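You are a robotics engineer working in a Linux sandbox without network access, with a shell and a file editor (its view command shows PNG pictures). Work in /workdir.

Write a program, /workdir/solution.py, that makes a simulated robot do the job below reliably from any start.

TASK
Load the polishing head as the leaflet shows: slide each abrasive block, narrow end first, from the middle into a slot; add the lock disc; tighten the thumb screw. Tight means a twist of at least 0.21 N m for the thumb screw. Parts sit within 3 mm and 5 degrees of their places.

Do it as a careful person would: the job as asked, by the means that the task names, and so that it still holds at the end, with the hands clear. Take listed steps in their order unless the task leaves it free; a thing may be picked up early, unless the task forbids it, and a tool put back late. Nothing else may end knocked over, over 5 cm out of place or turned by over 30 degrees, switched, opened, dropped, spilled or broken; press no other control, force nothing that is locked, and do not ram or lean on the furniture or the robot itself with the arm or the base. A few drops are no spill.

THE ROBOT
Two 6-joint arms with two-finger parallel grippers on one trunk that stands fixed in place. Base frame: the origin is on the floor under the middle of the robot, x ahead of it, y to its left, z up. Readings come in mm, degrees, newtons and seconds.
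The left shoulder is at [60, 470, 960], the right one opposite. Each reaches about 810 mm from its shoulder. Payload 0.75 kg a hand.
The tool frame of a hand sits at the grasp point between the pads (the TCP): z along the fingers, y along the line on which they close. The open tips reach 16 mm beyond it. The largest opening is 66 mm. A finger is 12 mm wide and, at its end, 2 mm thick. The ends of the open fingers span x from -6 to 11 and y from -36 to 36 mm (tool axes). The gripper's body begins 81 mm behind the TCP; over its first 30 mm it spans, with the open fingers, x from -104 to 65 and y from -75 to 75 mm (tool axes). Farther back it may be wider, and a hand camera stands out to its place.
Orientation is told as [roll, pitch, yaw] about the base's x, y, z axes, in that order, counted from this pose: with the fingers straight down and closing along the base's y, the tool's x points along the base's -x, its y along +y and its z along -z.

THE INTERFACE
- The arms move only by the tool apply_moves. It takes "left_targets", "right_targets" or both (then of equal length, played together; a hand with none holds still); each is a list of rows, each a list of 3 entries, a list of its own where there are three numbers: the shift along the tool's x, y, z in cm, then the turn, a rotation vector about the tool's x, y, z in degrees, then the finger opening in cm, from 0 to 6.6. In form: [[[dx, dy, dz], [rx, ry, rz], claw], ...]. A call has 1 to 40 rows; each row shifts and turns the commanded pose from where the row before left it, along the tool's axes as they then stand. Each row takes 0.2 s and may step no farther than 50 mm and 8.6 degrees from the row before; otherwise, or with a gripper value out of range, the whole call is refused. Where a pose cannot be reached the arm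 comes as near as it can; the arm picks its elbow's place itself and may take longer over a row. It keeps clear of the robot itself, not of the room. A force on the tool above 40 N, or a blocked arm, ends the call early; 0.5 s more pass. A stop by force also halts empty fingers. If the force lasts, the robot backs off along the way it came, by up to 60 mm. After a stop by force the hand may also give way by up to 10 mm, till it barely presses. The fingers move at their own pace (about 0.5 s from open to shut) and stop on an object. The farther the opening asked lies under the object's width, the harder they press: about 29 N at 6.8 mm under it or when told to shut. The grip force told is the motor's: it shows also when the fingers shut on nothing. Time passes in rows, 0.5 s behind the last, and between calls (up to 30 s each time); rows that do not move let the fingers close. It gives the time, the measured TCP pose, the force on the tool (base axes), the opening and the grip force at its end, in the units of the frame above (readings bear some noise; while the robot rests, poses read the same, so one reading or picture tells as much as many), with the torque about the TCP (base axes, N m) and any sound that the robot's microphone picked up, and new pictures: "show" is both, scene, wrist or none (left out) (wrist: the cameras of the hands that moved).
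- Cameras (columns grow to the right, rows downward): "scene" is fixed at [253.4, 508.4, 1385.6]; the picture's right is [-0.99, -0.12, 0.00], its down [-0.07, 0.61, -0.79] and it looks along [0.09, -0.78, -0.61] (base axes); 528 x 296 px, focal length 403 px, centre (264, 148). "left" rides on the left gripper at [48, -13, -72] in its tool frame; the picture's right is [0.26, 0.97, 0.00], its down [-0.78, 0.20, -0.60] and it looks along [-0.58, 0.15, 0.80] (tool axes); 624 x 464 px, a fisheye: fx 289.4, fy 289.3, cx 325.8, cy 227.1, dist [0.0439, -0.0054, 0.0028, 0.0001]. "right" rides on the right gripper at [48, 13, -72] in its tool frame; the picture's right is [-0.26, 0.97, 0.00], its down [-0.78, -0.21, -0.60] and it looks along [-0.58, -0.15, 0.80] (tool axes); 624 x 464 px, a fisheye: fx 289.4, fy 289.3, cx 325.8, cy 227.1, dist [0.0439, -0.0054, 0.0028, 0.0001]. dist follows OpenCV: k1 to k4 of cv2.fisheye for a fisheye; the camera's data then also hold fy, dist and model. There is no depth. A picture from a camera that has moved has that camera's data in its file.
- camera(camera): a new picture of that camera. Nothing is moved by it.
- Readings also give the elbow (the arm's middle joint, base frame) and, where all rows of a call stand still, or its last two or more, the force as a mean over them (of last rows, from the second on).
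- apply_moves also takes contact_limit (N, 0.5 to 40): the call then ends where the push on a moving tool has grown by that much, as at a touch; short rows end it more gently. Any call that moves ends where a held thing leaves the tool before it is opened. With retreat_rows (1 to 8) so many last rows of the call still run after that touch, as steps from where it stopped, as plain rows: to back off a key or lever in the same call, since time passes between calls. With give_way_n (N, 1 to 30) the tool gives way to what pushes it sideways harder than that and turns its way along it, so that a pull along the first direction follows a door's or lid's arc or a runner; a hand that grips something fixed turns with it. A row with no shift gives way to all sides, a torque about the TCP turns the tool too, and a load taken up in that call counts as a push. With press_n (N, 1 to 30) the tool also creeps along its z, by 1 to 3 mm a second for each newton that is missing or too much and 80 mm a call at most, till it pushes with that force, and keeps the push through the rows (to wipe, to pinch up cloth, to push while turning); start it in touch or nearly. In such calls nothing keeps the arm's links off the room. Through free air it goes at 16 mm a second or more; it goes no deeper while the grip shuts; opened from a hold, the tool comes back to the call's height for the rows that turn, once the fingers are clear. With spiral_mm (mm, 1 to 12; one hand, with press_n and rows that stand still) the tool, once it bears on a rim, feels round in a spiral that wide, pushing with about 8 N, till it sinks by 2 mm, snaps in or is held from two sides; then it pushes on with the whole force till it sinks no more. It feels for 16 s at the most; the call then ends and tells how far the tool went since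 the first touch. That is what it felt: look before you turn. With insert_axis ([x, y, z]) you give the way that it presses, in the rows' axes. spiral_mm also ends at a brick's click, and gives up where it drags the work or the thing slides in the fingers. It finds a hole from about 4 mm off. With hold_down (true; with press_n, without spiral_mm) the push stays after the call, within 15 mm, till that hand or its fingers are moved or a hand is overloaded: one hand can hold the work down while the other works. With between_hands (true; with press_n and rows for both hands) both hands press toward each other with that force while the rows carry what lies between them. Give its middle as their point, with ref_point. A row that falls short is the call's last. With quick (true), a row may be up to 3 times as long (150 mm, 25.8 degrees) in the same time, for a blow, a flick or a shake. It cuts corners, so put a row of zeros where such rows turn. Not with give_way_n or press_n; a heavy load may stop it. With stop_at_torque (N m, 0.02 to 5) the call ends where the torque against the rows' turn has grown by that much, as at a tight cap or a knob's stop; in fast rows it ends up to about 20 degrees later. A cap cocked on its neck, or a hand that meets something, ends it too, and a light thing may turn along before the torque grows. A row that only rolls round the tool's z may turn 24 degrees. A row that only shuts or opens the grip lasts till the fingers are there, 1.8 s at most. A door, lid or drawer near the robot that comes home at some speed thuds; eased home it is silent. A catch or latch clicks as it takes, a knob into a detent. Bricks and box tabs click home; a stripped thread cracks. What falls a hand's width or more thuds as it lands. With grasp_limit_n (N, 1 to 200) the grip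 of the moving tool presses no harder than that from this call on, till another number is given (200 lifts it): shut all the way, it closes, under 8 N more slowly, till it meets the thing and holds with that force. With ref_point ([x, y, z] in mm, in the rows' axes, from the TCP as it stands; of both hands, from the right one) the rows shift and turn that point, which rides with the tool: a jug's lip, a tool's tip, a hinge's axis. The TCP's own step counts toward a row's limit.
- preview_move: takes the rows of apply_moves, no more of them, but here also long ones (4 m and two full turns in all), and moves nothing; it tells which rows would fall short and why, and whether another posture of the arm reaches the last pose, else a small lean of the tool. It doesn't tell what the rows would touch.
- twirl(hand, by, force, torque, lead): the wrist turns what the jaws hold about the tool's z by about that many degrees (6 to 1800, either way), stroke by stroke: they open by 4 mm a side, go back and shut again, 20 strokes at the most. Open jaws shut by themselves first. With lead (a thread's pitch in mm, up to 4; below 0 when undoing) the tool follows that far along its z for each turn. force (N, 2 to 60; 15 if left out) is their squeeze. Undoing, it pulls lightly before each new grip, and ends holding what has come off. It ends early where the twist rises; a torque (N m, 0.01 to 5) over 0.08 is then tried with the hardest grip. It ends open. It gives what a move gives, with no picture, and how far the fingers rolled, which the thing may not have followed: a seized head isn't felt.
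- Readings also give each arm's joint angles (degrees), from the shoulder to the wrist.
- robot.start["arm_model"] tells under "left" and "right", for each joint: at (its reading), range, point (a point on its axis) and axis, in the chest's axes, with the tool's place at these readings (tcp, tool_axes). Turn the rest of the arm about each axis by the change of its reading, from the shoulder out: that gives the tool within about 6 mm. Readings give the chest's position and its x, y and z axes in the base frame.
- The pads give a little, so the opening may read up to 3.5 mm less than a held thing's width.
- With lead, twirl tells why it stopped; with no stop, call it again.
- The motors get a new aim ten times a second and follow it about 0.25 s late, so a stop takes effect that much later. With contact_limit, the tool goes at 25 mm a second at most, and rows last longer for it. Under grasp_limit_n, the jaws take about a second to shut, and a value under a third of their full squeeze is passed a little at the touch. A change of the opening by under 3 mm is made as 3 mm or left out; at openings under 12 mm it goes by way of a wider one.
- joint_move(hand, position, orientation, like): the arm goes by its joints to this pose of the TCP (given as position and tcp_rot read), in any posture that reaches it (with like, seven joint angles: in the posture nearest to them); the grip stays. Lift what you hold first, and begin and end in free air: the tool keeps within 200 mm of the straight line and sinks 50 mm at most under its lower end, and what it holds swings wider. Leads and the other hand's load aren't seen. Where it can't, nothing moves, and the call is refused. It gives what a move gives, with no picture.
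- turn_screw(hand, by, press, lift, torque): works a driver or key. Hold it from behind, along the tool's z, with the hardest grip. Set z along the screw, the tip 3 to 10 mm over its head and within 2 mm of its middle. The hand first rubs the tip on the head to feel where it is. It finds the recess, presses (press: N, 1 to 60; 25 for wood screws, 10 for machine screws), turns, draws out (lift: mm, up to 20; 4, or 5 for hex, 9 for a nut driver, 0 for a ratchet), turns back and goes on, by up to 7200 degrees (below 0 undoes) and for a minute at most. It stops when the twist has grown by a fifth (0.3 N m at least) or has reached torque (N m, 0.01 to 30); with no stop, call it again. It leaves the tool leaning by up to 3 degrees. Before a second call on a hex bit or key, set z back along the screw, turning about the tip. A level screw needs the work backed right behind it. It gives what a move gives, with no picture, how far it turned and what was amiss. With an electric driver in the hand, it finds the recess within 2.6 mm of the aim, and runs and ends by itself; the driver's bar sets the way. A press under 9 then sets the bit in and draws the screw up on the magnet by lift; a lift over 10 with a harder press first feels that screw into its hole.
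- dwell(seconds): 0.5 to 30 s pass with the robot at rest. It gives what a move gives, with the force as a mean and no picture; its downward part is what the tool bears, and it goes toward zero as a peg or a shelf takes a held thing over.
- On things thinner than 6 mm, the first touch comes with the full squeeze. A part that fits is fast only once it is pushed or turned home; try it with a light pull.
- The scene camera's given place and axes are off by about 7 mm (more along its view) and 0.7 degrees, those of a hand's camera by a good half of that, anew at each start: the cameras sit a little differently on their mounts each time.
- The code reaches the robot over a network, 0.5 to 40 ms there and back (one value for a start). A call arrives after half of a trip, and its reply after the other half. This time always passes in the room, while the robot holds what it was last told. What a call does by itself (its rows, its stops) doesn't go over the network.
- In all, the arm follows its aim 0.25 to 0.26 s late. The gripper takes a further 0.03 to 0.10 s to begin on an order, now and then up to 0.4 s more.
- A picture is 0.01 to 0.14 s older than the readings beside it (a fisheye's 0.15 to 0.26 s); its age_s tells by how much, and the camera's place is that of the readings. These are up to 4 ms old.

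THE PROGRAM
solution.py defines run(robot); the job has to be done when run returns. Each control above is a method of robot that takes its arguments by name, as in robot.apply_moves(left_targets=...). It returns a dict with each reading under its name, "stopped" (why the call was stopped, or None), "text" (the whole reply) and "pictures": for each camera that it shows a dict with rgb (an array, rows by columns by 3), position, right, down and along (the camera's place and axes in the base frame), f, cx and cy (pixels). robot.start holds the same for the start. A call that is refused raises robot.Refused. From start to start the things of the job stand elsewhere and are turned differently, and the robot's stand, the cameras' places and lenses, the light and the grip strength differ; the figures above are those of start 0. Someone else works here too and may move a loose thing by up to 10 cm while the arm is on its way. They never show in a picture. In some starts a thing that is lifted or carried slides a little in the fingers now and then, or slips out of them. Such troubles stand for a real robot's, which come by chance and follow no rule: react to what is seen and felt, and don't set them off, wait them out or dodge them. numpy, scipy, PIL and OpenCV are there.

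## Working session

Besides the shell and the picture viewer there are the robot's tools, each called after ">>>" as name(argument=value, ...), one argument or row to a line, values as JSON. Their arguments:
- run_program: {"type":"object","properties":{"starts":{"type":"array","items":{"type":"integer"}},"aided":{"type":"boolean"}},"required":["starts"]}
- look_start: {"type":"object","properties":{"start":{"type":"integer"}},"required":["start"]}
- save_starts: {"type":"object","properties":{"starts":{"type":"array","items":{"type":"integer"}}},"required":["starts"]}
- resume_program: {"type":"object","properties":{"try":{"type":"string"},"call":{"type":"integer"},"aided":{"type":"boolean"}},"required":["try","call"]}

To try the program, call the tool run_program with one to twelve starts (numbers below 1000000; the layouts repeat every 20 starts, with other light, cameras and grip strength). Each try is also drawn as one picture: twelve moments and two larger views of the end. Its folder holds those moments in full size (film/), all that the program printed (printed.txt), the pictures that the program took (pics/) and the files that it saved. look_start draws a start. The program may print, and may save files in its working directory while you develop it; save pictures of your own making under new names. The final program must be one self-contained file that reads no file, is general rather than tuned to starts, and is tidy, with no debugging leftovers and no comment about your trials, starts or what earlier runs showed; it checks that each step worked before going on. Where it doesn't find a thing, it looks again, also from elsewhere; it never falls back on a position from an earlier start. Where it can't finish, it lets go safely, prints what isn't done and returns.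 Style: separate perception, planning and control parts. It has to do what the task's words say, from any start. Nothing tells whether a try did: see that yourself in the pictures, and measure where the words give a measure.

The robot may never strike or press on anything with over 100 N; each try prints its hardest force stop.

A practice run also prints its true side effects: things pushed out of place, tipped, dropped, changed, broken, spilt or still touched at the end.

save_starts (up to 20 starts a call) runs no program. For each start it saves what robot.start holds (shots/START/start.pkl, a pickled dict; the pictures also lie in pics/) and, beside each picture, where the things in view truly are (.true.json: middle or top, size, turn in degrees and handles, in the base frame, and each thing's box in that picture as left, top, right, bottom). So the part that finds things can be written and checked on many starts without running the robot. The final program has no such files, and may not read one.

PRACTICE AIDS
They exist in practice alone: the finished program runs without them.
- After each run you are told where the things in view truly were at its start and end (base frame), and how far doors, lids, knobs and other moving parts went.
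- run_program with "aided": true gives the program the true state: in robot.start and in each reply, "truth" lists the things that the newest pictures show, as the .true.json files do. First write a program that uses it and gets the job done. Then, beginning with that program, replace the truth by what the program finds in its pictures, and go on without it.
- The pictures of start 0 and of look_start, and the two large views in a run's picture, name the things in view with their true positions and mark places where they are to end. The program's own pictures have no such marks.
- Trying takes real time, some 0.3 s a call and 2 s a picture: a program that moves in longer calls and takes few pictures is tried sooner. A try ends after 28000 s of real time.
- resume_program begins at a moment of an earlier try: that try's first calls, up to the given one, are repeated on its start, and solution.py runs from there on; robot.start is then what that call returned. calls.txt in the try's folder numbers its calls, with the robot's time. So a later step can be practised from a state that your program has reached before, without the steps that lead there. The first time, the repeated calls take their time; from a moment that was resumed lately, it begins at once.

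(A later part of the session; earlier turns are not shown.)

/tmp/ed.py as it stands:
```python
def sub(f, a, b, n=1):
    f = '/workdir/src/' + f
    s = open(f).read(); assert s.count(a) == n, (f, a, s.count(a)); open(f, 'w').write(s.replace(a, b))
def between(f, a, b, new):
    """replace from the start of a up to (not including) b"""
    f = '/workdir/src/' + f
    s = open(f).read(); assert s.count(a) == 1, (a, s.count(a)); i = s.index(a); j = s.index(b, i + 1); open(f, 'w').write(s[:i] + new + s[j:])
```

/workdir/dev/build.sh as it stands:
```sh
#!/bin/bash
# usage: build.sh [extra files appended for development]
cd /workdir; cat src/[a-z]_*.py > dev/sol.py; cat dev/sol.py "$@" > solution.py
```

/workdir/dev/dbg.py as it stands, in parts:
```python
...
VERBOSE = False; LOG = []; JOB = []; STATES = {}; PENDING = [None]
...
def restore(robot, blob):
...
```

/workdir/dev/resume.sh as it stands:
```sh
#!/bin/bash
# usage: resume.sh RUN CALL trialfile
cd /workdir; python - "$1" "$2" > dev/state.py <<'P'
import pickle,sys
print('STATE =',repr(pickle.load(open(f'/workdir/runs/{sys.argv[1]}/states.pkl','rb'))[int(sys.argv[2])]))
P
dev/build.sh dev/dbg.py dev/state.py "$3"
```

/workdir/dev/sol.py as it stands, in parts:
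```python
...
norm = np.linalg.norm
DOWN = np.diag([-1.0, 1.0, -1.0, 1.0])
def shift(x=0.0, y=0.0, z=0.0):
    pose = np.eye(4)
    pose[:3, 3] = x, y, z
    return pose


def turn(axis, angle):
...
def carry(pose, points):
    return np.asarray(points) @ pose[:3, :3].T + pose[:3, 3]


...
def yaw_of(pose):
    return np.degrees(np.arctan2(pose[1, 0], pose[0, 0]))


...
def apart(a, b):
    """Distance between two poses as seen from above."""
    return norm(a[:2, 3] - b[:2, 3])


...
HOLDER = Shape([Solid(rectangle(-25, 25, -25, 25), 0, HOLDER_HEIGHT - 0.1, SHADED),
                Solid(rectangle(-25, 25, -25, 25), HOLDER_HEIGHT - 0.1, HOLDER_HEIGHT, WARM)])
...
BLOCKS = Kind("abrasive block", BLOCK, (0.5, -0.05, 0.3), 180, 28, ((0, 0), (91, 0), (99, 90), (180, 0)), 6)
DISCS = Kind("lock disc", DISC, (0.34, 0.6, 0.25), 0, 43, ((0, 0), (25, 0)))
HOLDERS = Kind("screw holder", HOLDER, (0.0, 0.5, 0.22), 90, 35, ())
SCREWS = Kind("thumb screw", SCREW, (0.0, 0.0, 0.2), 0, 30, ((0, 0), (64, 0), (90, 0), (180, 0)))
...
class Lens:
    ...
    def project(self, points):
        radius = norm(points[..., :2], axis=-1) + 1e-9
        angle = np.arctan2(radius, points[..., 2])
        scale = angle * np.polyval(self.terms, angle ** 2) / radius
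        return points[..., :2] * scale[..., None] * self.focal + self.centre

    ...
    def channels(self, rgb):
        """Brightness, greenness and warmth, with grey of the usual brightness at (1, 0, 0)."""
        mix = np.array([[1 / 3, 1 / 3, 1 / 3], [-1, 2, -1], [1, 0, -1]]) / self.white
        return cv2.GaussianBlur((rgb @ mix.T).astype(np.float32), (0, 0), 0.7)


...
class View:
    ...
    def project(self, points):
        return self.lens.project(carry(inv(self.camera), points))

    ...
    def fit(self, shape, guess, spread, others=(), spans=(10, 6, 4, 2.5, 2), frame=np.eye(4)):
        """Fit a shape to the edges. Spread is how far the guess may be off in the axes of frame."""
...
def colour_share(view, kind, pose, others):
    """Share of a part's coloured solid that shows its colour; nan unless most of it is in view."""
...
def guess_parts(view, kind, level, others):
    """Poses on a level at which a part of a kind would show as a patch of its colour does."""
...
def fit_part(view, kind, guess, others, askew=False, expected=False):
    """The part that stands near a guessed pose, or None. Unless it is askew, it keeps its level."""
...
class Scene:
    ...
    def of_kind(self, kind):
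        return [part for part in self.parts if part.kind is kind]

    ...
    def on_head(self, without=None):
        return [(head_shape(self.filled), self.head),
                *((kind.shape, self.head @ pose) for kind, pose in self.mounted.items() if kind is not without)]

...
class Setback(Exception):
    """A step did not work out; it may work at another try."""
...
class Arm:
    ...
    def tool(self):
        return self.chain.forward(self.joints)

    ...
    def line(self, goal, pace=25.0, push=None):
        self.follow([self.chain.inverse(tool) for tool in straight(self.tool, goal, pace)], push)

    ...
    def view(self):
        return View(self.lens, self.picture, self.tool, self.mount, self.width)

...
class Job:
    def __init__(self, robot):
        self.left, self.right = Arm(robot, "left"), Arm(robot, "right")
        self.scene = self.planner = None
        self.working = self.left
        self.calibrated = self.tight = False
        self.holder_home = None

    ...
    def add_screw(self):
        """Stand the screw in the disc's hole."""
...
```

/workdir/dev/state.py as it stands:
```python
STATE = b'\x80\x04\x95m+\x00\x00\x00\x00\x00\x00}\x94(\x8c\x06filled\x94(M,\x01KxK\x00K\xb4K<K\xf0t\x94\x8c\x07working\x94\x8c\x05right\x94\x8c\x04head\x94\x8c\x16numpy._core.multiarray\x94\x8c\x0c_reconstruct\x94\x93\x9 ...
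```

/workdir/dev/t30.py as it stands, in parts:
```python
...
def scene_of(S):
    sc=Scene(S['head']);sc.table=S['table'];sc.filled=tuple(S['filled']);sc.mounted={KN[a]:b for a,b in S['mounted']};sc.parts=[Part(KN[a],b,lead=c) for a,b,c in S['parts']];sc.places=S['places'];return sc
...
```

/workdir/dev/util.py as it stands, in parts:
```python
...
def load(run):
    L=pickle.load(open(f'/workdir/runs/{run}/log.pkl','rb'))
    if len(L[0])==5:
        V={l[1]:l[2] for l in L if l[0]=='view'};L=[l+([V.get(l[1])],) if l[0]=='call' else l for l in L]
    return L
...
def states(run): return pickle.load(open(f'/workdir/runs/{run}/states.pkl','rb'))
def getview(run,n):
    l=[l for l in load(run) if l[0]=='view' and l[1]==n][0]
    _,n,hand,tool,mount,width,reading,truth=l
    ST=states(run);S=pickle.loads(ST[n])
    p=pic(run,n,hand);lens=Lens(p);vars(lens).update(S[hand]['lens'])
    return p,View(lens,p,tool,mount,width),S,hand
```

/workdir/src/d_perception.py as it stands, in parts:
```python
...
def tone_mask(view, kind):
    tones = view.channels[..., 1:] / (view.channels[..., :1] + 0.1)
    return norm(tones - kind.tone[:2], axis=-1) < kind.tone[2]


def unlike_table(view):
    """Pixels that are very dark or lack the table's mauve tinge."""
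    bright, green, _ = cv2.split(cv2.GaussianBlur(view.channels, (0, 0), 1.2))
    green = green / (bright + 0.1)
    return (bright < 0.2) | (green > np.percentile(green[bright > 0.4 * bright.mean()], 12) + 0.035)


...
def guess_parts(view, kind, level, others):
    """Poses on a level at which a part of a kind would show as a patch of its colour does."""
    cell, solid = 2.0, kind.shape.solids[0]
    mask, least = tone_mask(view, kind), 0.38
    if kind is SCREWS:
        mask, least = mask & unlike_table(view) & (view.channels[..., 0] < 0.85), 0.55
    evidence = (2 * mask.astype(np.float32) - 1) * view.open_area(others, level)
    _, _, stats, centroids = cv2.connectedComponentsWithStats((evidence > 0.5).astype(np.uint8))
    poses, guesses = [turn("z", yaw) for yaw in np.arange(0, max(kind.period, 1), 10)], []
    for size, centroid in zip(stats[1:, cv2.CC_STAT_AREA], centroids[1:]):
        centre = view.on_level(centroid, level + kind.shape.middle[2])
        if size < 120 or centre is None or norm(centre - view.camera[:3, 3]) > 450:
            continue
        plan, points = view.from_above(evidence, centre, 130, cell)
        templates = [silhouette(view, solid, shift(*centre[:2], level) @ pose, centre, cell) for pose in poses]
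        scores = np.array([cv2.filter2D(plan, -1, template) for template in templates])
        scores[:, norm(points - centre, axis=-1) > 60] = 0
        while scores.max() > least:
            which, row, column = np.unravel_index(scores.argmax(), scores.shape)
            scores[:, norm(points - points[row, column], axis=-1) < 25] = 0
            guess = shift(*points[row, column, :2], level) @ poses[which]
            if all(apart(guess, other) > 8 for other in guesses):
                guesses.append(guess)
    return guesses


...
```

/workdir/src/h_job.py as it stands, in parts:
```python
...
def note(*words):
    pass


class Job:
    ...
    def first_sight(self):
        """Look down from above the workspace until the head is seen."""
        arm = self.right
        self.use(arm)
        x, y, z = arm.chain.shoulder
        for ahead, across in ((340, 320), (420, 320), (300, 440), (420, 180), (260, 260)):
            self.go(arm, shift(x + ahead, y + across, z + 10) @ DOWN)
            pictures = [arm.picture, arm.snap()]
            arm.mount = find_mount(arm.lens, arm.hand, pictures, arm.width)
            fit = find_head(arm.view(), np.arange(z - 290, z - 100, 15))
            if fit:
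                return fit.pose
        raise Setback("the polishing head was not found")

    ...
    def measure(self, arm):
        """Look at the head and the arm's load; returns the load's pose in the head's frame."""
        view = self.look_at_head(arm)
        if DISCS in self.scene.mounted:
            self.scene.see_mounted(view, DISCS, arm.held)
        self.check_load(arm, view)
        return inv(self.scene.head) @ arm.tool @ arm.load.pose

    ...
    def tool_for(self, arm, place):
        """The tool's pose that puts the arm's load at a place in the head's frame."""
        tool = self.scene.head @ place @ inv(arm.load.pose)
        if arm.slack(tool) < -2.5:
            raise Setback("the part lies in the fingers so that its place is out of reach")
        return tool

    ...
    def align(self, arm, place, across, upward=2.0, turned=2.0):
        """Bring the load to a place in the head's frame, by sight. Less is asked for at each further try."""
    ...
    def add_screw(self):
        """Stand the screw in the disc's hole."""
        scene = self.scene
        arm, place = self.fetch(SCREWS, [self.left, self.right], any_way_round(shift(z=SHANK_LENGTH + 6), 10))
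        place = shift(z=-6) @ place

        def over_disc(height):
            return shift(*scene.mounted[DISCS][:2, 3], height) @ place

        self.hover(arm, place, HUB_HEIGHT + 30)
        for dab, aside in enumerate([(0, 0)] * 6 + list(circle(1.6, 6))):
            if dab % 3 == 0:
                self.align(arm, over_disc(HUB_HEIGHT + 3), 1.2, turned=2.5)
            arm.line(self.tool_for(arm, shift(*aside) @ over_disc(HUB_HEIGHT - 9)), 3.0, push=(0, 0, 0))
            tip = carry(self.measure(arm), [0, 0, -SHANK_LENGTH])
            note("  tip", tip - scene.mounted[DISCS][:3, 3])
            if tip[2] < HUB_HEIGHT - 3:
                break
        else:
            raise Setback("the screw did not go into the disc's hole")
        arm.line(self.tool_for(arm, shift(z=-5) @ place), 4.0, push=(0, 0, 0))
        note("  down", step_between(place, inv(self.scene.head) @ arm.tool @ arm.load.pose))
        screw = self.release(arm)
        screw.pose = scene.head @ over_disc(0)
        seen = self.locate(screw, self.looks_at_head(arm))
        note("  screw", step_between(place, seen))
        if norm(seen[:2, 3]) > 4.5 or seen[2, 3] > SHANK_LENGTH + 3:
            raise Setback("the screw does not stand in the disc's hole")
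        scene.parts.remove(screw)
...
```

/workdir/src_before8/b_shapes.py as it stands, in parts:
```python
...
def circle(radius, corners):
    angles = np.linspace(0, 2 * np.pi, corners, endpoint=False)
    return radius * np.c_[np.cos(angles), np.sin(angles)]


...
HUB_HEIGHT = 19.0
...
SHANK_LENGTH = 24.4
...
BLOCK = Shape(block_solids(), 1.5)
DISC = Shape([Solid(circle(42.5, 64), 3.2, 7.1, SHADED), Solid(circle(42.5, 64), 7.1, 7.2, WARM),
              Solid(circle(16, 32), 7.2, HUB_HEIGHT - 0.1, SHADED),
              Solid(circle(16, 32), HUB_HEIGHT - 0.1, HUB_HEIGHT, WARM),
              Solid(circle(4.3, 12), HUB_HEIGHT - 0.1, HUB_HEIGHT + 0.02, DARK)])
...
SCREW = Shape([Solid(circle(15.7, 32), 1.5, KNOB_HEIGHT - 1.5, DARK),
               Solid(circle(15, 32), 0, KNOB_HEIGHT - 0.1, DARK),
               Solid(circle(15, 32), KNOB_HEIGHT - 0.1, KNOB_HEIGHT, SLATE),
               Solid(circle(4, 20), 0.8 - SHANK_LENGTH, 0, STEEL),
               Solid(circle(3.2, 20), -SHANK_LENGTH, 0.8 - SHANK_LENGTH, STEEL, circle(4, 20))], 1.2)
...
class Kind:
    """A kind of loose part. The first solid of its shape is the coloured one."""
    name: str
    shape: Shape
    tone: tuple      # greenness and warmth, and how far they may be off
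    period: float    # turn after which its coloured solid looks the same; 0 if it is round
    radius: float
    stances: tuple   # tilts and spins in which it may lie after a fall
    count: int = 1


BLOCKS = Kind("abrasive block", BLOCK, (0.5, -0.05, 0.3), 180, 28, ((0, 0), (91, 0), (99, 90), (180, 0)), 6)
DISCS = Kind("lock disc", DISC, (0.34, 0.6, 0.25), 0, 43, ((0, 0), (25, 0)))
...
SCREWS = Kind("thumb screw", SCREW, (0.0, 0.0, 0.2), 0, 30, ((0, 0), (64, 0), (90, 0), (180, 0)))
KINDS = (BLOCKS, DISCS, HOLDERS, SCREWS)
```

View /workdir/pics/m.png

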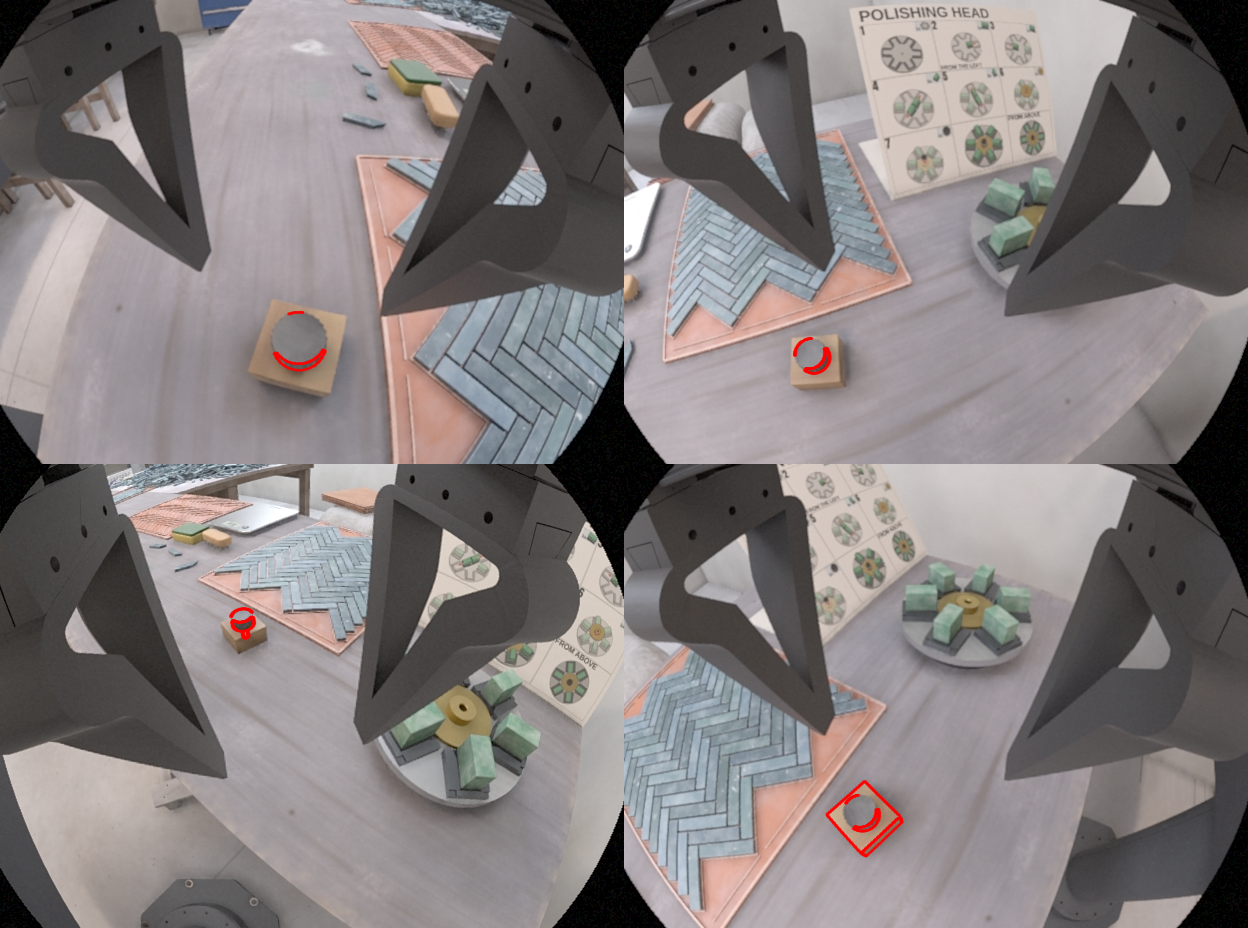

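```bash
cd /workdir/dev; export OMP_NUM_THREADS=1; cat > t48.py <<'E'
from t30 import *
import sol
run=sys.argv[1]
for n in map(int,sys.argv[2:]):
    p,v,S,hand=getview(run,n);sc=scene_of(S)
    g=guess_parts(v,HOLDERS,sc.table,sc.on_head())
    print(n,[(x[:3,3].round(),round(yaw_of(x))) for x in g])
    T=shift(547,188,sc.table)@turn('z',74)
    u=v.project(carry(T,[[20,20,28],[-20,20,28],[20,-20,28],[-20,-20,28]])).astype(int)
    c=v.channels[u[:,1],u[:,0]];print('  tones',(c[:,1:]/(c[:,:1]+.1)).round(2).tolist(),c[:,0])
    for x in g+[T]:
        f=v.fit(HOLDER,x,(8,8,1.5,.4,.4,15),sc.on_head(),(8,6,4,3,2));print('  ',f.score,f.count,f.pose[:3,3],yaw_of(f.pose))
E
python t48.py 044_start110 466 468 472 492 494
```

```text
466 []
  tones [[-0.009999999776482582, 0.46000000834465027], [-0.019999999552965164, 0.49000000953674316], [0.07000000029802322, 0.4300000071525574], [0.05000000074505806, 0.4300000071525574]] [0.79 0.62 0.93 0.73]
   0.6588157198017648 268 [546.81 187.83 717.71] 73.99259277823417
468 []
  tones [[0.0, 0.4000000059604645], [-0.009999999776482582, 0.4399999976158142], [0.05999999865889549, 0.3499999940395355], [0.05999999865889549, 0.3799999952316284]] [0.94 0.83 1.05 0.96]
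   0.7993853886322757 308 [547.44 187.76 718.16] 74.05845654956676
472 []
  tones [[-0.03999999910593033, 0.25999999046325684], [-0.03999999910593033, 0.46000000834465027], [-0.009999999776482582, -0.11999999731779099], [-0.0, 0.2199999988079071]] [1.12 0.8  1.05 1.28]
   0.7675344552219507 303 [547.64 188.74 718.2 ] 74.10682380897676
492 []
  tones [[0.0, 0.3799999952316284], [-0.009999999776482582, 0.5], [0.029999999329447746, 0.20999999344348907], [0.07000000029802322, 0.4000000059604645]] [0.95 0.79 0.77 0.97]
   0.7796413990414207 311 [547.83 187.77 717.72] 74.19077348996444
494 [(array([547., 187., 718.]), 70)]
  tones [[0.0, 0.46000000834465027], [-0.009999999776482582, 0.5099999904632568], [0.07999999821186066, 0.4300000071525574], [0.05999999865889549, 0.4300000071525574]] [0.9  0.72 1.01 0.86]
   0.8667923894042275 272 [547.24 187.86 718.03] 74.21317123533497
   0.8797688874626483 272 [547.23 187.87 718.04] 74.2217219628119
```

```bash
cd /workdir/dev; export OMP_NUM_THREADS=1; cat > t49.py <<'E'
from t30 import *
import sol,inspect,collections
src=inspect.getsource(sol.guess_parts)
def variant(least):
    ns=dict(vars(sol));exec(src.replace('0.38',str(least)),ns);return ns['guess_parts']
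V={l:variant(l) for l in (0.38,0.28,0.2)}
tot=collections.Counter()
for run in sorted(os.listdir('../runs')):
    if not run.startswith(tuple(sys.argv[1:])): continue
    L=load(run);ST=states(run);cnt=collections.Counter()
    views=[l[1] for l in L if l[0]=='view' and ST.get(l[1])]
    H=None
    for n in views:
        S=pickle.loads(ST[n])
        hs=[p for x,p,_ in S['parts'] if x=='screw holder']
        if len(S['filled'])==6 and hs and S['job']['calibrated']: H=hs[0];break
    if H is None: print(run,'no holder');continue
    for n in views:
        S=pickle.loads(ST[n])
        if not S['job']['calibrated']: continue
        if len(S['filled'])==6: break
        p,v,S,hand=getview(run,n);sc=scene_of(S)
        if S[hand]['load'] or apart(v.tool,sc.head)<90: continue
        vis=norm(H[:3,3]-v.camera[:3,3])<380 and colour_share(v,HOLDERS,H,sc.on_head())<=1
        cnt['vis']+=vis
        for l,g in V.items():
            t=time.time()
            G=g(v,HOLDERS,sc.table,sc.on_head());P=[q for q in (fit_part(v,HOLDERS,x,sc.on_head()) for x in G) if q]
            cnt[f'hit{l}']+=vis and any(apart(q.pose,H)<15 for q in P)
            F=[q for q in P if apart(q.pose,H)>=15]
            if F: print('   false',run,n,l,[(q.pose[:3,3].round().tolist(),round(q.score,2)) for q in F])
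            cnt[f'false{l}']+=len(F);cnt[f'g{l}']+=len(G)
    tot+=cnt;print(run,{k:int(x) for k,x in cnt.items() if k[0] in 'vh'},flush=True)
print(tot)
E
(timeout 550 python t49.py 043 > /tmp/a.txt &  timeout 550 python t49.py 044 > /tmp/b.txt; wait); cat /tmp/a.txt /tmp/b.txt | cut -c1-200
```

```text
043_start22 {'vis': 4, 'hit0.38': 1, 'hit0.28': 2, 'hit0.2': 2}
043_start23 {'vis': 1, 'hit0.38': 1, 'hit0.28': 1, 'hit0.2': 1}
043_start24 {'vis': 4, 'hit0.38': 2, 'hit0.28': 3, 'hit0.2': 4}
043_start25 {'vis': 5, 'hit0.38': 1, 'hit0.28': 4, 'hit0.2': 5}
043_start26 {'vis': 4, 'hit0.38': 2, 'hit0.28': 3, 'hit0.2': 4}
043_start27 {'vis': 4, 'hit0.38': 1, 'hit0.28': 3, 'hit0.2': 3}
043_start35 {'vis': 5, 'hit0.38': 2, 'hit0.28': 4, 'hit0.2': 5}
043_start36 {'vis': 5, 'hit0.38': 3, 'hit0.28': 5, 'hit0.2': 5}
043_start49 {'vis': 7, 'hit0.38': 3, 'hit0.28': 5, 'hit0.2': 6}
043_start50 {'vis': 5, 'hit0.38': 2, 'hit0.28': 4, 'hit0.2': 4}
043_start53 {'vis': 2, 'hit0.38': 1, 'hit0.28': 2, 'hit0.2': 2}
043_start54 {'vis': 6, 'hit0.38': 3, 'hit0.28': 6, 'hit0.2': 6}
Counter({'g0.2': 133, 'g0.28': 76, 'vis': np.int64(52), 'hit0.2': np.int64(47), 'hit0.28': np.int64(42), 'g0.38': 25, 'hit0.38': np.int64(22)})
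044_start110 {'vis': 3, 'hit0.38': 1, 'hit0.28': 3, 'hit0.2': 3}
044_start130 {'vis': 4, 'hit0.38': 1, 'hit0.28': 4, 'hit0.2': 4}
044_start38 {'vis': 2, 'hit0.38': 1, 'hit0.28': 2, 'hit0.2': 2}
044_start39 {'vis': 3, 'hit0.38': 1, 'hit0.28': 3, 'hit0.2': 3}
044_start40 {'vis': 4, 'hit0.38': 0, 'hit0.28': 4, 'hit0.2': 4}
044_start45 {'vis': 4, 'hit0.38': 1, 'hit0.28': 2, 'hit0.2': 3}
044_start47 {'vis': 2, 'hit0.38': 1, 'hit0.28': 2, 'hit0.2': 2}
044_start65 {'vis': 4, 'hit0.38': 1, 'hit0.28': 3, 'hit0.2': 4}
044_start70 {'vis': 4, 'hit0.38': 2, 'hit0.28': 4, 'hit0.2': 4}
044_start73 {'vis': 4, 'hit0.38': 1, 'hit0.28': 3, 'hit0.2': 3}
044_start74 {'vis': 3, 'hit0.38': 2, 'hit0.28': 3, 'hit0.2': 3}
044_start90 {'vis': 3, 'hit0.38': 1, 'hit0.28': 3, 'hit0.2': 3}
Counter({'g0.2': 104, 'g0.28': 60, 'vis': np.int64(40), 'hit0.2': np.int64(38), 'hit0.28': np.int64(36), 'g0.38': 14, 'hit0.38': np.int64(13)})
```

```bash
cd /workdir/dev; export OMP_NUM_THREADS=1; cat > t50.py <<'E'
from t30 import *
import sol,inspect,collections
src=inspect.getsource(sol.guess_parts)
def variant(least):
    ns=dict(vars(sol));exec(src.replace('0.38',str(least)),ns);return ns['guess_parts']
V={l:variant(l) for l in (0.38,0.28,0.2)}
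tot=collections.Counter()
for run in sorted(os.listdir('../runs')):
    if not run.startswith(tuple(sys.argv[1:])): continue
    L=load(run);ST=states(run);cnt=collections.Counter()
    views=[l[1] for l in L if l[0]=='view' and ST.get(l[1])]
    for n in views:
        S=pickle.loads(ST[n])
        if not S['job']['calibrated'] or S['mounted']: continue
        p,v,S,hand=getview(run,n);sc=scene_of(S)
        if S[hand]['load'] or apart(v.tool,sc.head)<90 or v.tool[2,3]<sc.table+50: continue
        later=[pickle.loads(ST[m]) for m in views if m>=n][:6]
        for K in (BLOCKS,DISCS):
            known=[q for s in later for x,q,_ in s['parts'] if x==K.name]
            now=[q.pose for q in sc.of_kind(K)]
            vis=[H for H in now if norm(H[:3,3]-v.camera[:3,3])<380 and colour_share(v,K,H,sc.on_head())<=1]
            cnt[K.name[:4],'vis']+=len(vis)
            for l,g in V.items():
                G=g(v,K,sc.table,sc.on_head());P=[q for q in (fit_part(v,K,x,sc.on_head()) for x in G) if q]
                cnt[K.name[:4],f'hit{l}']+=sum(any(apart(q.pose,H)<15 for q in P) for H in vis)
                F=[q for q in P if all(apart(q.pose,H)>=25 for H in known)]
                if F: print('   false',run,n,l,K.name,[(q.pose[:3,3].round().tolist(),round(q.score,2)) for q in F])
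                cnt[K.name[:4],f'g{l}']+=len(G)
    tot+=cnt;print(run,[int(x) for k,x in cnt.items() if k[1][0] in 'vh'],flush=True)
print(sorted(tot.items()))
E
(timeout 570 python t50.py 043 > /tmp/a.txt &  timeout 570 python t50.py 044 > /tmp/b.txt; wait); cat /tmp/a.txt /tmp/b.txt | cut -c1-400
```

```text
043_start22 [31, 31, 31, 31, 7, 7, 7, 7]
043_start23 [23, 23, 23, 23, 6, 6, 6, 6]
043_start24 [29, 29, 29, 29, 7, 7, 7, 7]
043_start25 [33, 33, 33, 33, 7, 7, 7, 7]
043_start26 [30, 30, 30, 30, 6, 6, 6, 6]
043_start27 [31, 31, 31, 31, 5, 5, 5, 5]
043_start35 [30, 30, 30, 30, 6, 6, 6, 6]
043_start36 [31, 30, 30, 30, 4, 4, 4, 4]
   false 043_start49 32 0.2 abrasive block [([290.0, 98.0, 718.0], 0.81)]
043_start49 [33, 31, 32, 32, 6, 6, 6, 6]
   false 043_start50 26 0.38 abrasive block [([636.0, -260.0, 716.0], 0.74)]
   false 043_start50 26 0.28 abrasive block [([636.0, -260.0, 716.0], 0.74), ([621.0, -237.0, 718.0], 0.47)]
   false 043_start50 26 0.2 abrasive block [([636.0, -260.0, 716.0], 0.74), ([621.0, -237.0, 718.0], 0.47)]
043_start50 [33, 33, 33, 33, 12, 12, 12, 12]
   false 043_start53 26 0.38 abrasive block [([481.0, -288.0, 717.0], 0.68)]
   false 043_start53 26 0.28 abrasive block [([481.0, -288.0, 717.0], 0.68)]
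   false 043_start53 26 0.2 abrasive block [([481.0, -288.0, 717.0], 0.68)]
043_start53 [39, 38, 38, 38, 7, 7, 7, 7]
   false 043_start54 26 0.38 abrasive block [([351.0, -259.0, 715.0], 0.47), ([460.0, -215.0, 715.0], 0.61)]
   false 043_start54 26 0.28 abrasive block [([351.0, -259.0, 715.0], 0.47), ([460.0, -215.0, 715.0], 0.61)]
   false 043_start54 26 0.2 abrasive block [([351.0, -259.0, 715.0], 0.47), ([460.0, -215.0, 715.0], 0.61)]
043_start54 [33, 33, 33, 33, 7, 7, 7, 7]
[(('abra', 'g0.2'), 1037), (('abra', 'g0.28'), 736), (('abra', 'g0.38'), 543), (('abra', 'hit0.2'), 373), (('abra', 'hit0.28'), 373), (('abra', 'hit0.38'), 372), (('abra', 'vis'), 376), (('lock', 'g0.2'), 458), (('lock', 'g0.28'), 142), (('lock', 'g0.38'), 116), (('lock', 'hit0.2'), 80), (('lock', 'hit0.28'), 80), (('lock', 'hit0.38'), 80), (('lock', 'vis'), 80)]
   false 044_start110 26 0.38 abrasive block [([637.0, -258.0, 718.0], 0.77)]
   false 044_start110 26 0.28 abrasive block [([637.0, -258.0, 718.0], 0.77)]
   false 044_start110 26 0.2 abrasive block [([637.0, -258.0, 718.0], 0.77)]
044_start110 [38, 38, 38, 38, 8, 8, 8, 8]
   false 044_start130 26 0.28 abrasive block [([624.0, -242.0, 719.0], 0.56)]
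   false 044_start130 26 0.2 abrasive block [([624.0, -242.0, 719.0], 0.56)]
   false 044_start130 94 0.28 abrasive block [([442.0, -6.0, 718.0], 0.7)]
   false 044_start130 94 0.2 abrasive block [([442.0, -6.0, 718.0], 0.7)]
044_start130 [43, 39, 39, 39, 11, 8, 8, 8]
044_start38 [20, 20, 20, 20, 4, 3, 3, 4]
044_start39 [30, 29, 29, 29, 8, 8, 8, 8]
044_start40 [33, 33, 33, 33, 5, 5, 5, 5]
   false 044_start45 36 0.28 abrasive block [([330.0, -46.0, 719.0], 0.42)]
   false 044_start45 36 0.2 abrasive block [([330.0, -46.0, 719.0], 0.42)]
   false 044_start45 38 0.2 abrasive block [([766.0, -89.0, 720.0], 0.45)]
044_start45 [34, 34, 34, 34, 6, 6, 6, 6]
   false 044_start47 122 0.2 lock disc [([453.0, -45.0, 719.0], 0.87)]
   false 044_start47 154 0.2 lock disc [([454.0, -46.0, 719.0], 0.79)]
   false 044_start47 185 0.28 lock disc [([454.0, -46.0, 719.0], 0.96)]
   false 044_start47 185 0.2 lock disc [([454.0, -46.0, 719.0], 0.96)]
044_start47 [30, 30, 30, 30, 7, 6, 6, 6]
044_start65 [30, 30, 30, 30, 9, 8, 9, 9]
   false 044_start70 26 0.38 abrasive block [([636.0, -258.0, 716.0], 0.76)]
   false 044_start70 26 0.28 abrasive block [([636.0, -258.0, 716.0], 0.76)]
   false 044_start70 26 0.2 abrasive block [([636.0, -258.0, 716.0], 0.76), ([622.0, -236.0, 718.0], 0.62)]
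044_start70 [34, 33, 33, 33, 7, 7, 7, 7]
   false 044_start73 26 0.38 abrasive block [([372.0, -267.0, 716.0], 0.46), ([477.0, -287.0, 717.0], 0.52)]
   false 044_start73 26 0.28 abrasive block [([372.0, -267.0, 716.0], 0.46), ([477.0, -287.0, 717.0], 0.52)]
   false 044_start73 26 0.2 abrasive block [([372.0, -267.0, 716.0], 0.46), ([477.0, -287.0, 717.0], 0.52)]
044_start73 [32, 32, 32, 32, 7, 7, 7, 7]
   false 044_start74 26 0.38 abrasive block [([350.0, -260.0, 717.0], 0.5), ([459.0, -217.0, 715.0], 0.57)]
   false 044_start74 26 0.28 abrasive block [([350.0, -260.0, 717.0], 0.5), ([459.0, -217.0, 715.0], 0.57)]
   false 044_start74 26 0.2 abrasive block [([350.0, -260.0, 717.0], 0.5), ([459.0, -217.0, 715.0], 0.57)]
044_start74 [29, 29, 29, 29, 8, 8, 8, 8]
   false 044_start90 26 0.38 abrasive block [([636.0, -261.0, 716.0], 0.66)]
   false 044_start90 26 0.28 abrasive block [([636.0, -261.0, 716.0], 0.66)]
   false 044_start90 26 0.2 abrasive block [([636.0, -261.0, 716.0], 0.66), ([622.0, -239.0, 718.0], 0.66)]
044_start90 [34, 33, 33, 33, 8, 8, 8, 8]
[(('abra', 'g0.2'), 1044), (('abra', 'g0.28'), 748), (('abra', 'g0.38'), 546), (('abra', 'hit0.2'), 380), (('abra', 'hit0.28'), 380), (('abra', 'hit0.38'), 380), (('abra', 'vis'), 387), (('lock', 'g0.2'), 405), (('lock', 'g0.28'), 140), (('lock', 'g0.38'), 111), (('lock', 'hit0.2'), 84), (('lock', 'hit0.28'), 83), (('lock', 'hit0.38'), 82), (('lock', 'vis'), 88)]
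```

```bash
cd /tmp; cat > e12.py <<'E'
from ed import *
sub('b_shapes.py', '''    tone: tuple      # greenness and warmth, and how far they may be off
''', '''    tone: tuple      # greenness and warmth, and how far they may be off
    match: float     # how well a patch of that tone must match its silhouette to be worth a fit
''')
between('b_shapes.py', 'BLOCKS = Kind(', 'KINDS = (', '''BLOCKS = Kind("abrasive block", BLOCK, (0.5, -0.05, 0.3), 0.38, 180, 28, ((0, 0), (91, 0), (99, 90), (180, 0)), 6)
DISCS = Kind("lock disc", DISC, (0.34, 0.6, 0.25), 0.3, 0, 43, ((0, 0), (25, 0)))
HOLDERS = Kind("screw holder", HOLDER, (0.0, 0.5, 0.22), 0.2, 90, 35, ())
SCREWS = Kind("thumb screw", SCREW, (0.0, 0.0, 0.2), 0.55, 0, 30, ((0, 0), (64, 0), (90, 0), (180, 0)))
''')
sub('d_perception.py', '''    mask, least = tone_mask(view, kind), 0.38
    if kind is SCREWS:
        mask, least = mask & unlike_table(view) & (view.channels[..., 0] < 0.85), 0.55
''', '''    mask = tone_mask(view, kind)
    if kind is SCREWS:
        mask &= unlike_table(view) & (view.channels[..., 0] < 0.85)
''')
sub('d_perception.py', 'while scores.max() > least:', 'while scores.max() > kind.match:')
sub('f_planning.py', '''    x, y, z = arm.chain.shoulder
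    return shift(x + 220, 0.85 * y, z + 20) @ DOWN
''', '''    """A pose out of the other arm's way, high above the table."""
    return shift(*arm.chain.shoulder + (220, 70 if arm.hand == "right" else 0, 20)) @ DOWN
''')
between('h_job.py', '        for dab, aside in enumerate(', '        else:\n            raise Setback("the screw did not go', '''        slide = np.zeros(2)
        for aside in [(0, 0)] * 3 + list(circle(1.4, 6)):
            aim = aside - np.clip(slide / 2, -2, 2)
            self.align(arm, shift(*aim) @ over_disc(HUB_HEIGHT + 3), 1.2, turned=2.5)
            arm.line(self.tool_for(arm, shift(*aim) @ over_disc(HUB_HEIGHT - 9)), 3.0, push=(0, 0, 0))
            tip = carry(self.measure(arm), [0, 0, -SHANK_LENGTH]) - scene.mounted[DISCS][:3, 3]
            note("  tip", tip)
            if tip[2] < HUB_HEIGHT - 3:
                break
            slide = tip[:2] - aim
''')
sub('h_job.py', '''        """Stand the screw in the disc's hole."""''', '''        """Stand the screw in the disc's hole. A tip that misses it slides aside; the next try slides across it."""''')
E
python e12.py; cd /workdir; dev/build.sh dev/dbg.py; grep -n "" runs/044_start110/calls.txt | sed -n 535,542p | cut -c1-150; grep -c "" runs/044_start110/calls.txt; cd dev; python notes.py 044_start110 530 540
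```

```text
535:535 1183.8 s apply_moves
536:536 1185.4 s apply_moves
537:537 1186.1 s apply_moves
538:538 1189.1 s apply_moves
539:539 1190.4 s apply_moves
540:540 1191.7 s apply_moves
541:541 1193.1 s apply_moves
542:542 1194.4 s apply_moves
897
531   seen True [-0.27 -0.06 -0.21  0.19  0.21  0.  ] 0.0
533   shut 30.2 [ 0.12 -0.17  0.1  -0.23  0.01 -0.09]
537   held [-0.2  -0.05  0.02 -1.15 -1.11  0.05] 0.62 186 29.9
537   above [-1.43 -1.51 52.41 -1.49 -1.07  0.14]
```

```bash
cd /workdir; cat > dev/tr_screw.py <<'E'
def trial(robot):
    global VERBOSE
    job = restore(robot, STATE); VERBOSE = True
    job.add_screw()
E
dev/resume.sh 044_start110 533 dev/tr_screw.py
```

```text
(no output)
```

>>> resume_program(
  try="044_start110",
  call=533,
)

```text
start 110: the program ran to its end; ended at 1211 s after 20 calls; force stops 0; side effects: none; picture: runs/045_start110/film.png
truly, at the start (base frame, mm): abrasive block middle [438.0, 180.0, 740.0], turned -106.0 degrees; abrasive block middle [405.0, 25.0, 740.0], turned -96.0 degrees; abrasive block middle [389.0, -70.0, 740.0], turned -89.0 degrees; abrasive block middle [422.0, -136.0, 740.0], turned -98.0 degrees; abrasive block middle [509.0, -260.0, 740.0], turned 159.0 degrees; abrasive block middle [647.0, -276.0, 740.0], turned 130.0 degrees; lock disc middle [515.0, 56.0, 729.0], turned -166.0 degrees; thumb screw middle [547.0, 195.0, 744.0], turned -108.0 degrees; screw holder middle [547.0, 195.0, 734.0], turned -105.0 degrees; polishing head middle [575.0, -110.0, 746.0], turned -90.0 degrees
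truly, at the end (base frame, mm): abrasive block middle [517.0, -143.0, 784.0], turned -150.0 degrees; abrasive block middle [632.0, -76.0, 784.0], turned 30.0 degrees; abrasive block middle [576.0, -44.0, 784.0], turned 90.0 degrees; abrasive block middle [633.0, -143.0, 784.0], turned -30.0 degrees; abrasive block middle [576.0, -177.0, 784.0], turned -90.0 degrees; abrasive block middle [518.0, -76.0, 784.0], turned 150.0 degrees; lock disc middle [576.0, -110.0, 773.0], turned -137.0 degrees; thumb screw middle [575.0, -110.0, 784.0], turned -67.0 degrees; polishing head middle [575.0, -110.0, 746.0], turned -90.0 degrees; screw holder middle [401.0, 18.0, 734.0], turned -104.0 degrees; laid stone strip middle [653.0, 102.0, 728.0], turned 44.0 degrees; laid stone strip middle [677.0, 101.0, 728.0], turned 44.0 degrees; leaflet middle [848.0, -148.0, 853.0], turned -90.0 degrees; laid stone strip middle [701.0, 101.0, 728.0], turned 44.0 degrees; laid stone strip middle [724.0, 100.0, 728.0], turned 44.0 degrees; laid stone strip middle [748.0, 100.0, 728.0], turned 44.0 degrees
4   held [-0.06  0.08  0.16 -0.85 -1.59  0.  ] 0.66 190 29.9
4   above [-0.83 -1.32 53.04 -1.49 -1.82 -0.02]
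13   held [-0.15  0.04 -0.24  0.38  0.63  0.01] 0.76 185 29.9
13   aligned [ 0.07  0.15 -0.37  0.79  0.72 -0.06]
15   held [-0.25  0.11  0.02  0.14  0.58 -0.03] 0.77 172 29.9
15   tip [ 0.56  0.23 13.36]
16   down [ 0.05 -0.14 -0.94 -0.1   0.06  0.09]
20   screw [-0.82  0.87  0.68 -0.19 -0.21  0.05]
calls 20 robot time 1210.9 cpu 2
```

```bash
cd /workdir; dev/resume.sh 044_start110 533 dev/tr_screw.py; sed -i 's/        slide = np.zeros(2)/        slide = np.array([-2.3, -3.3])/' solution.py; grep -n "slide = np" solution.py
```

```text
1734:        slide = np.array([-2.3, -3.3])
```

>>> resume_program(
  try="044_start110",
  call=533,
)

```text
start 110: the program ran to its end; ended at 1225 s after 30 calls; force stops 0; side effects: none; picture: runs/046_start110/film.png
truly, at the start (base frame, mm): abrasive block middle [438.0, 180.0, 740.0], turned -106.0 degrees; abrasive block middle [405.0, 25.0, 740.0], turned -96.0 degrees; abrasive block middle [389.0, -70.0, 740.0], turned -89.0 degrees; abrasive block middle [422.0, -136.0, 740.0], turned -98.0 degrees; abrasive block middle [509.0, -260.0, 740.0], turned 159.0 degrees; abrasive block middle [647.0, -276.0, 740.0], turned 130.0 degrees; lock disc middle [515.0, 56.0, 729.0], turned -166.0 degrees; thumb screw middle [547.0, 195.0, 744.0], turned -108.0 degrees; screw holder middle [547.0, 195.0, 734.0], turned -105.0 degrees; polishing head middle [575.0, -110.0, 746.0], turned -90.0 degrees
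truly, at the end (base frame, mm): abrasive block middle [517.0, -143.0, 784.0], turned -150.0 degrees; abrasive block middle [632.0, -76.0, 784.0], turned 30.0 degrees; abrasive block middle [576.0, -44.0, 784.0], turned 90.0 degrees; abrasive block middle [633.0, -143.0, 784.0], turned -30.0 degrees; abrasive block middle [576.0, -177.0, 784.0], turned -90.0 degrees; abrasive block middle [518.0, -76.0, 784.0], turned 150.0 degrees; lock disc middle [575.0, -110.0, 773.0], turned -136.0 degrees; thumb screw middle [575.0, -110.0, 784.0], turned -70.0 degrees; polishing head middle [575.0, -110.0, 746.0], turned -90.0 degrees; screw holder middle [401.0, 18.0, 734.0], turned -105.0 degrees; laid stone strip middle [653.0, 102.0, 728.0], turned 44.0 degrees; laid stone strip middle [677.0, 101.0, 728.0], turned 44.0 degrees; leaflet middle [848.0, -148.0, 853.0], turned -90.0 degrees; laid stone strip middle [701.0, 101.0, 728.0], turned 44.0 degrees; laid stone strip middle [724.0, 100.0, 728.0], turned 44.0 degrees; laid stone strip middle [748.0, 100.0, 728.0], turned 44.0 degrees
4   held [ 0.32 -0.34  0.05  0.13 -0.3  -0.08] 0.61 184 30.1
4   above [ 0.85 -2.02 53.01 -0.5  -0.33  0.18]
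7   held [ 0.08 -0.2  -0.12 -0.22 -0.06 -0.07] 0.78 177 30.1
7   aligned [ 0.72 -0.75 -1.19 -0.1  -0.01  0.31]
9   held [-0.2   0.27  0.1   1.45  1.4  -0.02] 0.77 174 30.1
9   tip [ 2.5   4.71 19.46]
19   held [-0.06 -0.05 -0.01 -0.1   0.18 -0.  ] 0.7 178 29.9
19   aligned [ 1.21 -1.5   0.73 -0.35 -0.1  -0.11]
23   held [-0.06  0.07  0.07  0.04  0.02 -0.02] 0.75 174 29.9
23   aligned [-0.3   0.04 -0.67  0.03 -0.05 -0.08]
25   held [-0.06 -0.04 -0.12  0.05  0.35 -0.01] 0.76 156 30.1
25   tip [ 0.47 -0.72 13.39]
26   down [-0.13  0.21 -0.82  0.03 -0.01  0.07]
30   screw [-0.82  0.91  0.45 -0.09 -0.29  0.07]
calls 30 robot time 1225.3 cpu 3
```

```bash
cd /workdir; cat >> dev/dbg.py <<'E'

import sys as _sys
_conv = is_convincing
def is_convincing(view, kind, fit, others, expected=False):
    r = _conv(view, kind, fit, others, expected)
    f = _sys._getframe(1); who = f.f_code.co_name
    if who == 'fit_part': who = f.f_back.f_code.co_name
    if who in ('locate', 'take', 'see_mounted'): LOG.append(('check', view.n, who, kind.name, fit.score, fit.count, bool(r)))
    return r
_find_head = find_head
def find_head(view, *a, **k):
    r = _find_head(view, *a, **k); LOG.append(('check', view.n, 'find_head', 'head', r.score if r else 0, r.count if r else 0, bool(r))); return r
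E
dev/build.sh dev/dbg.py; python -c "import solution"
```

```text
(no output)
```

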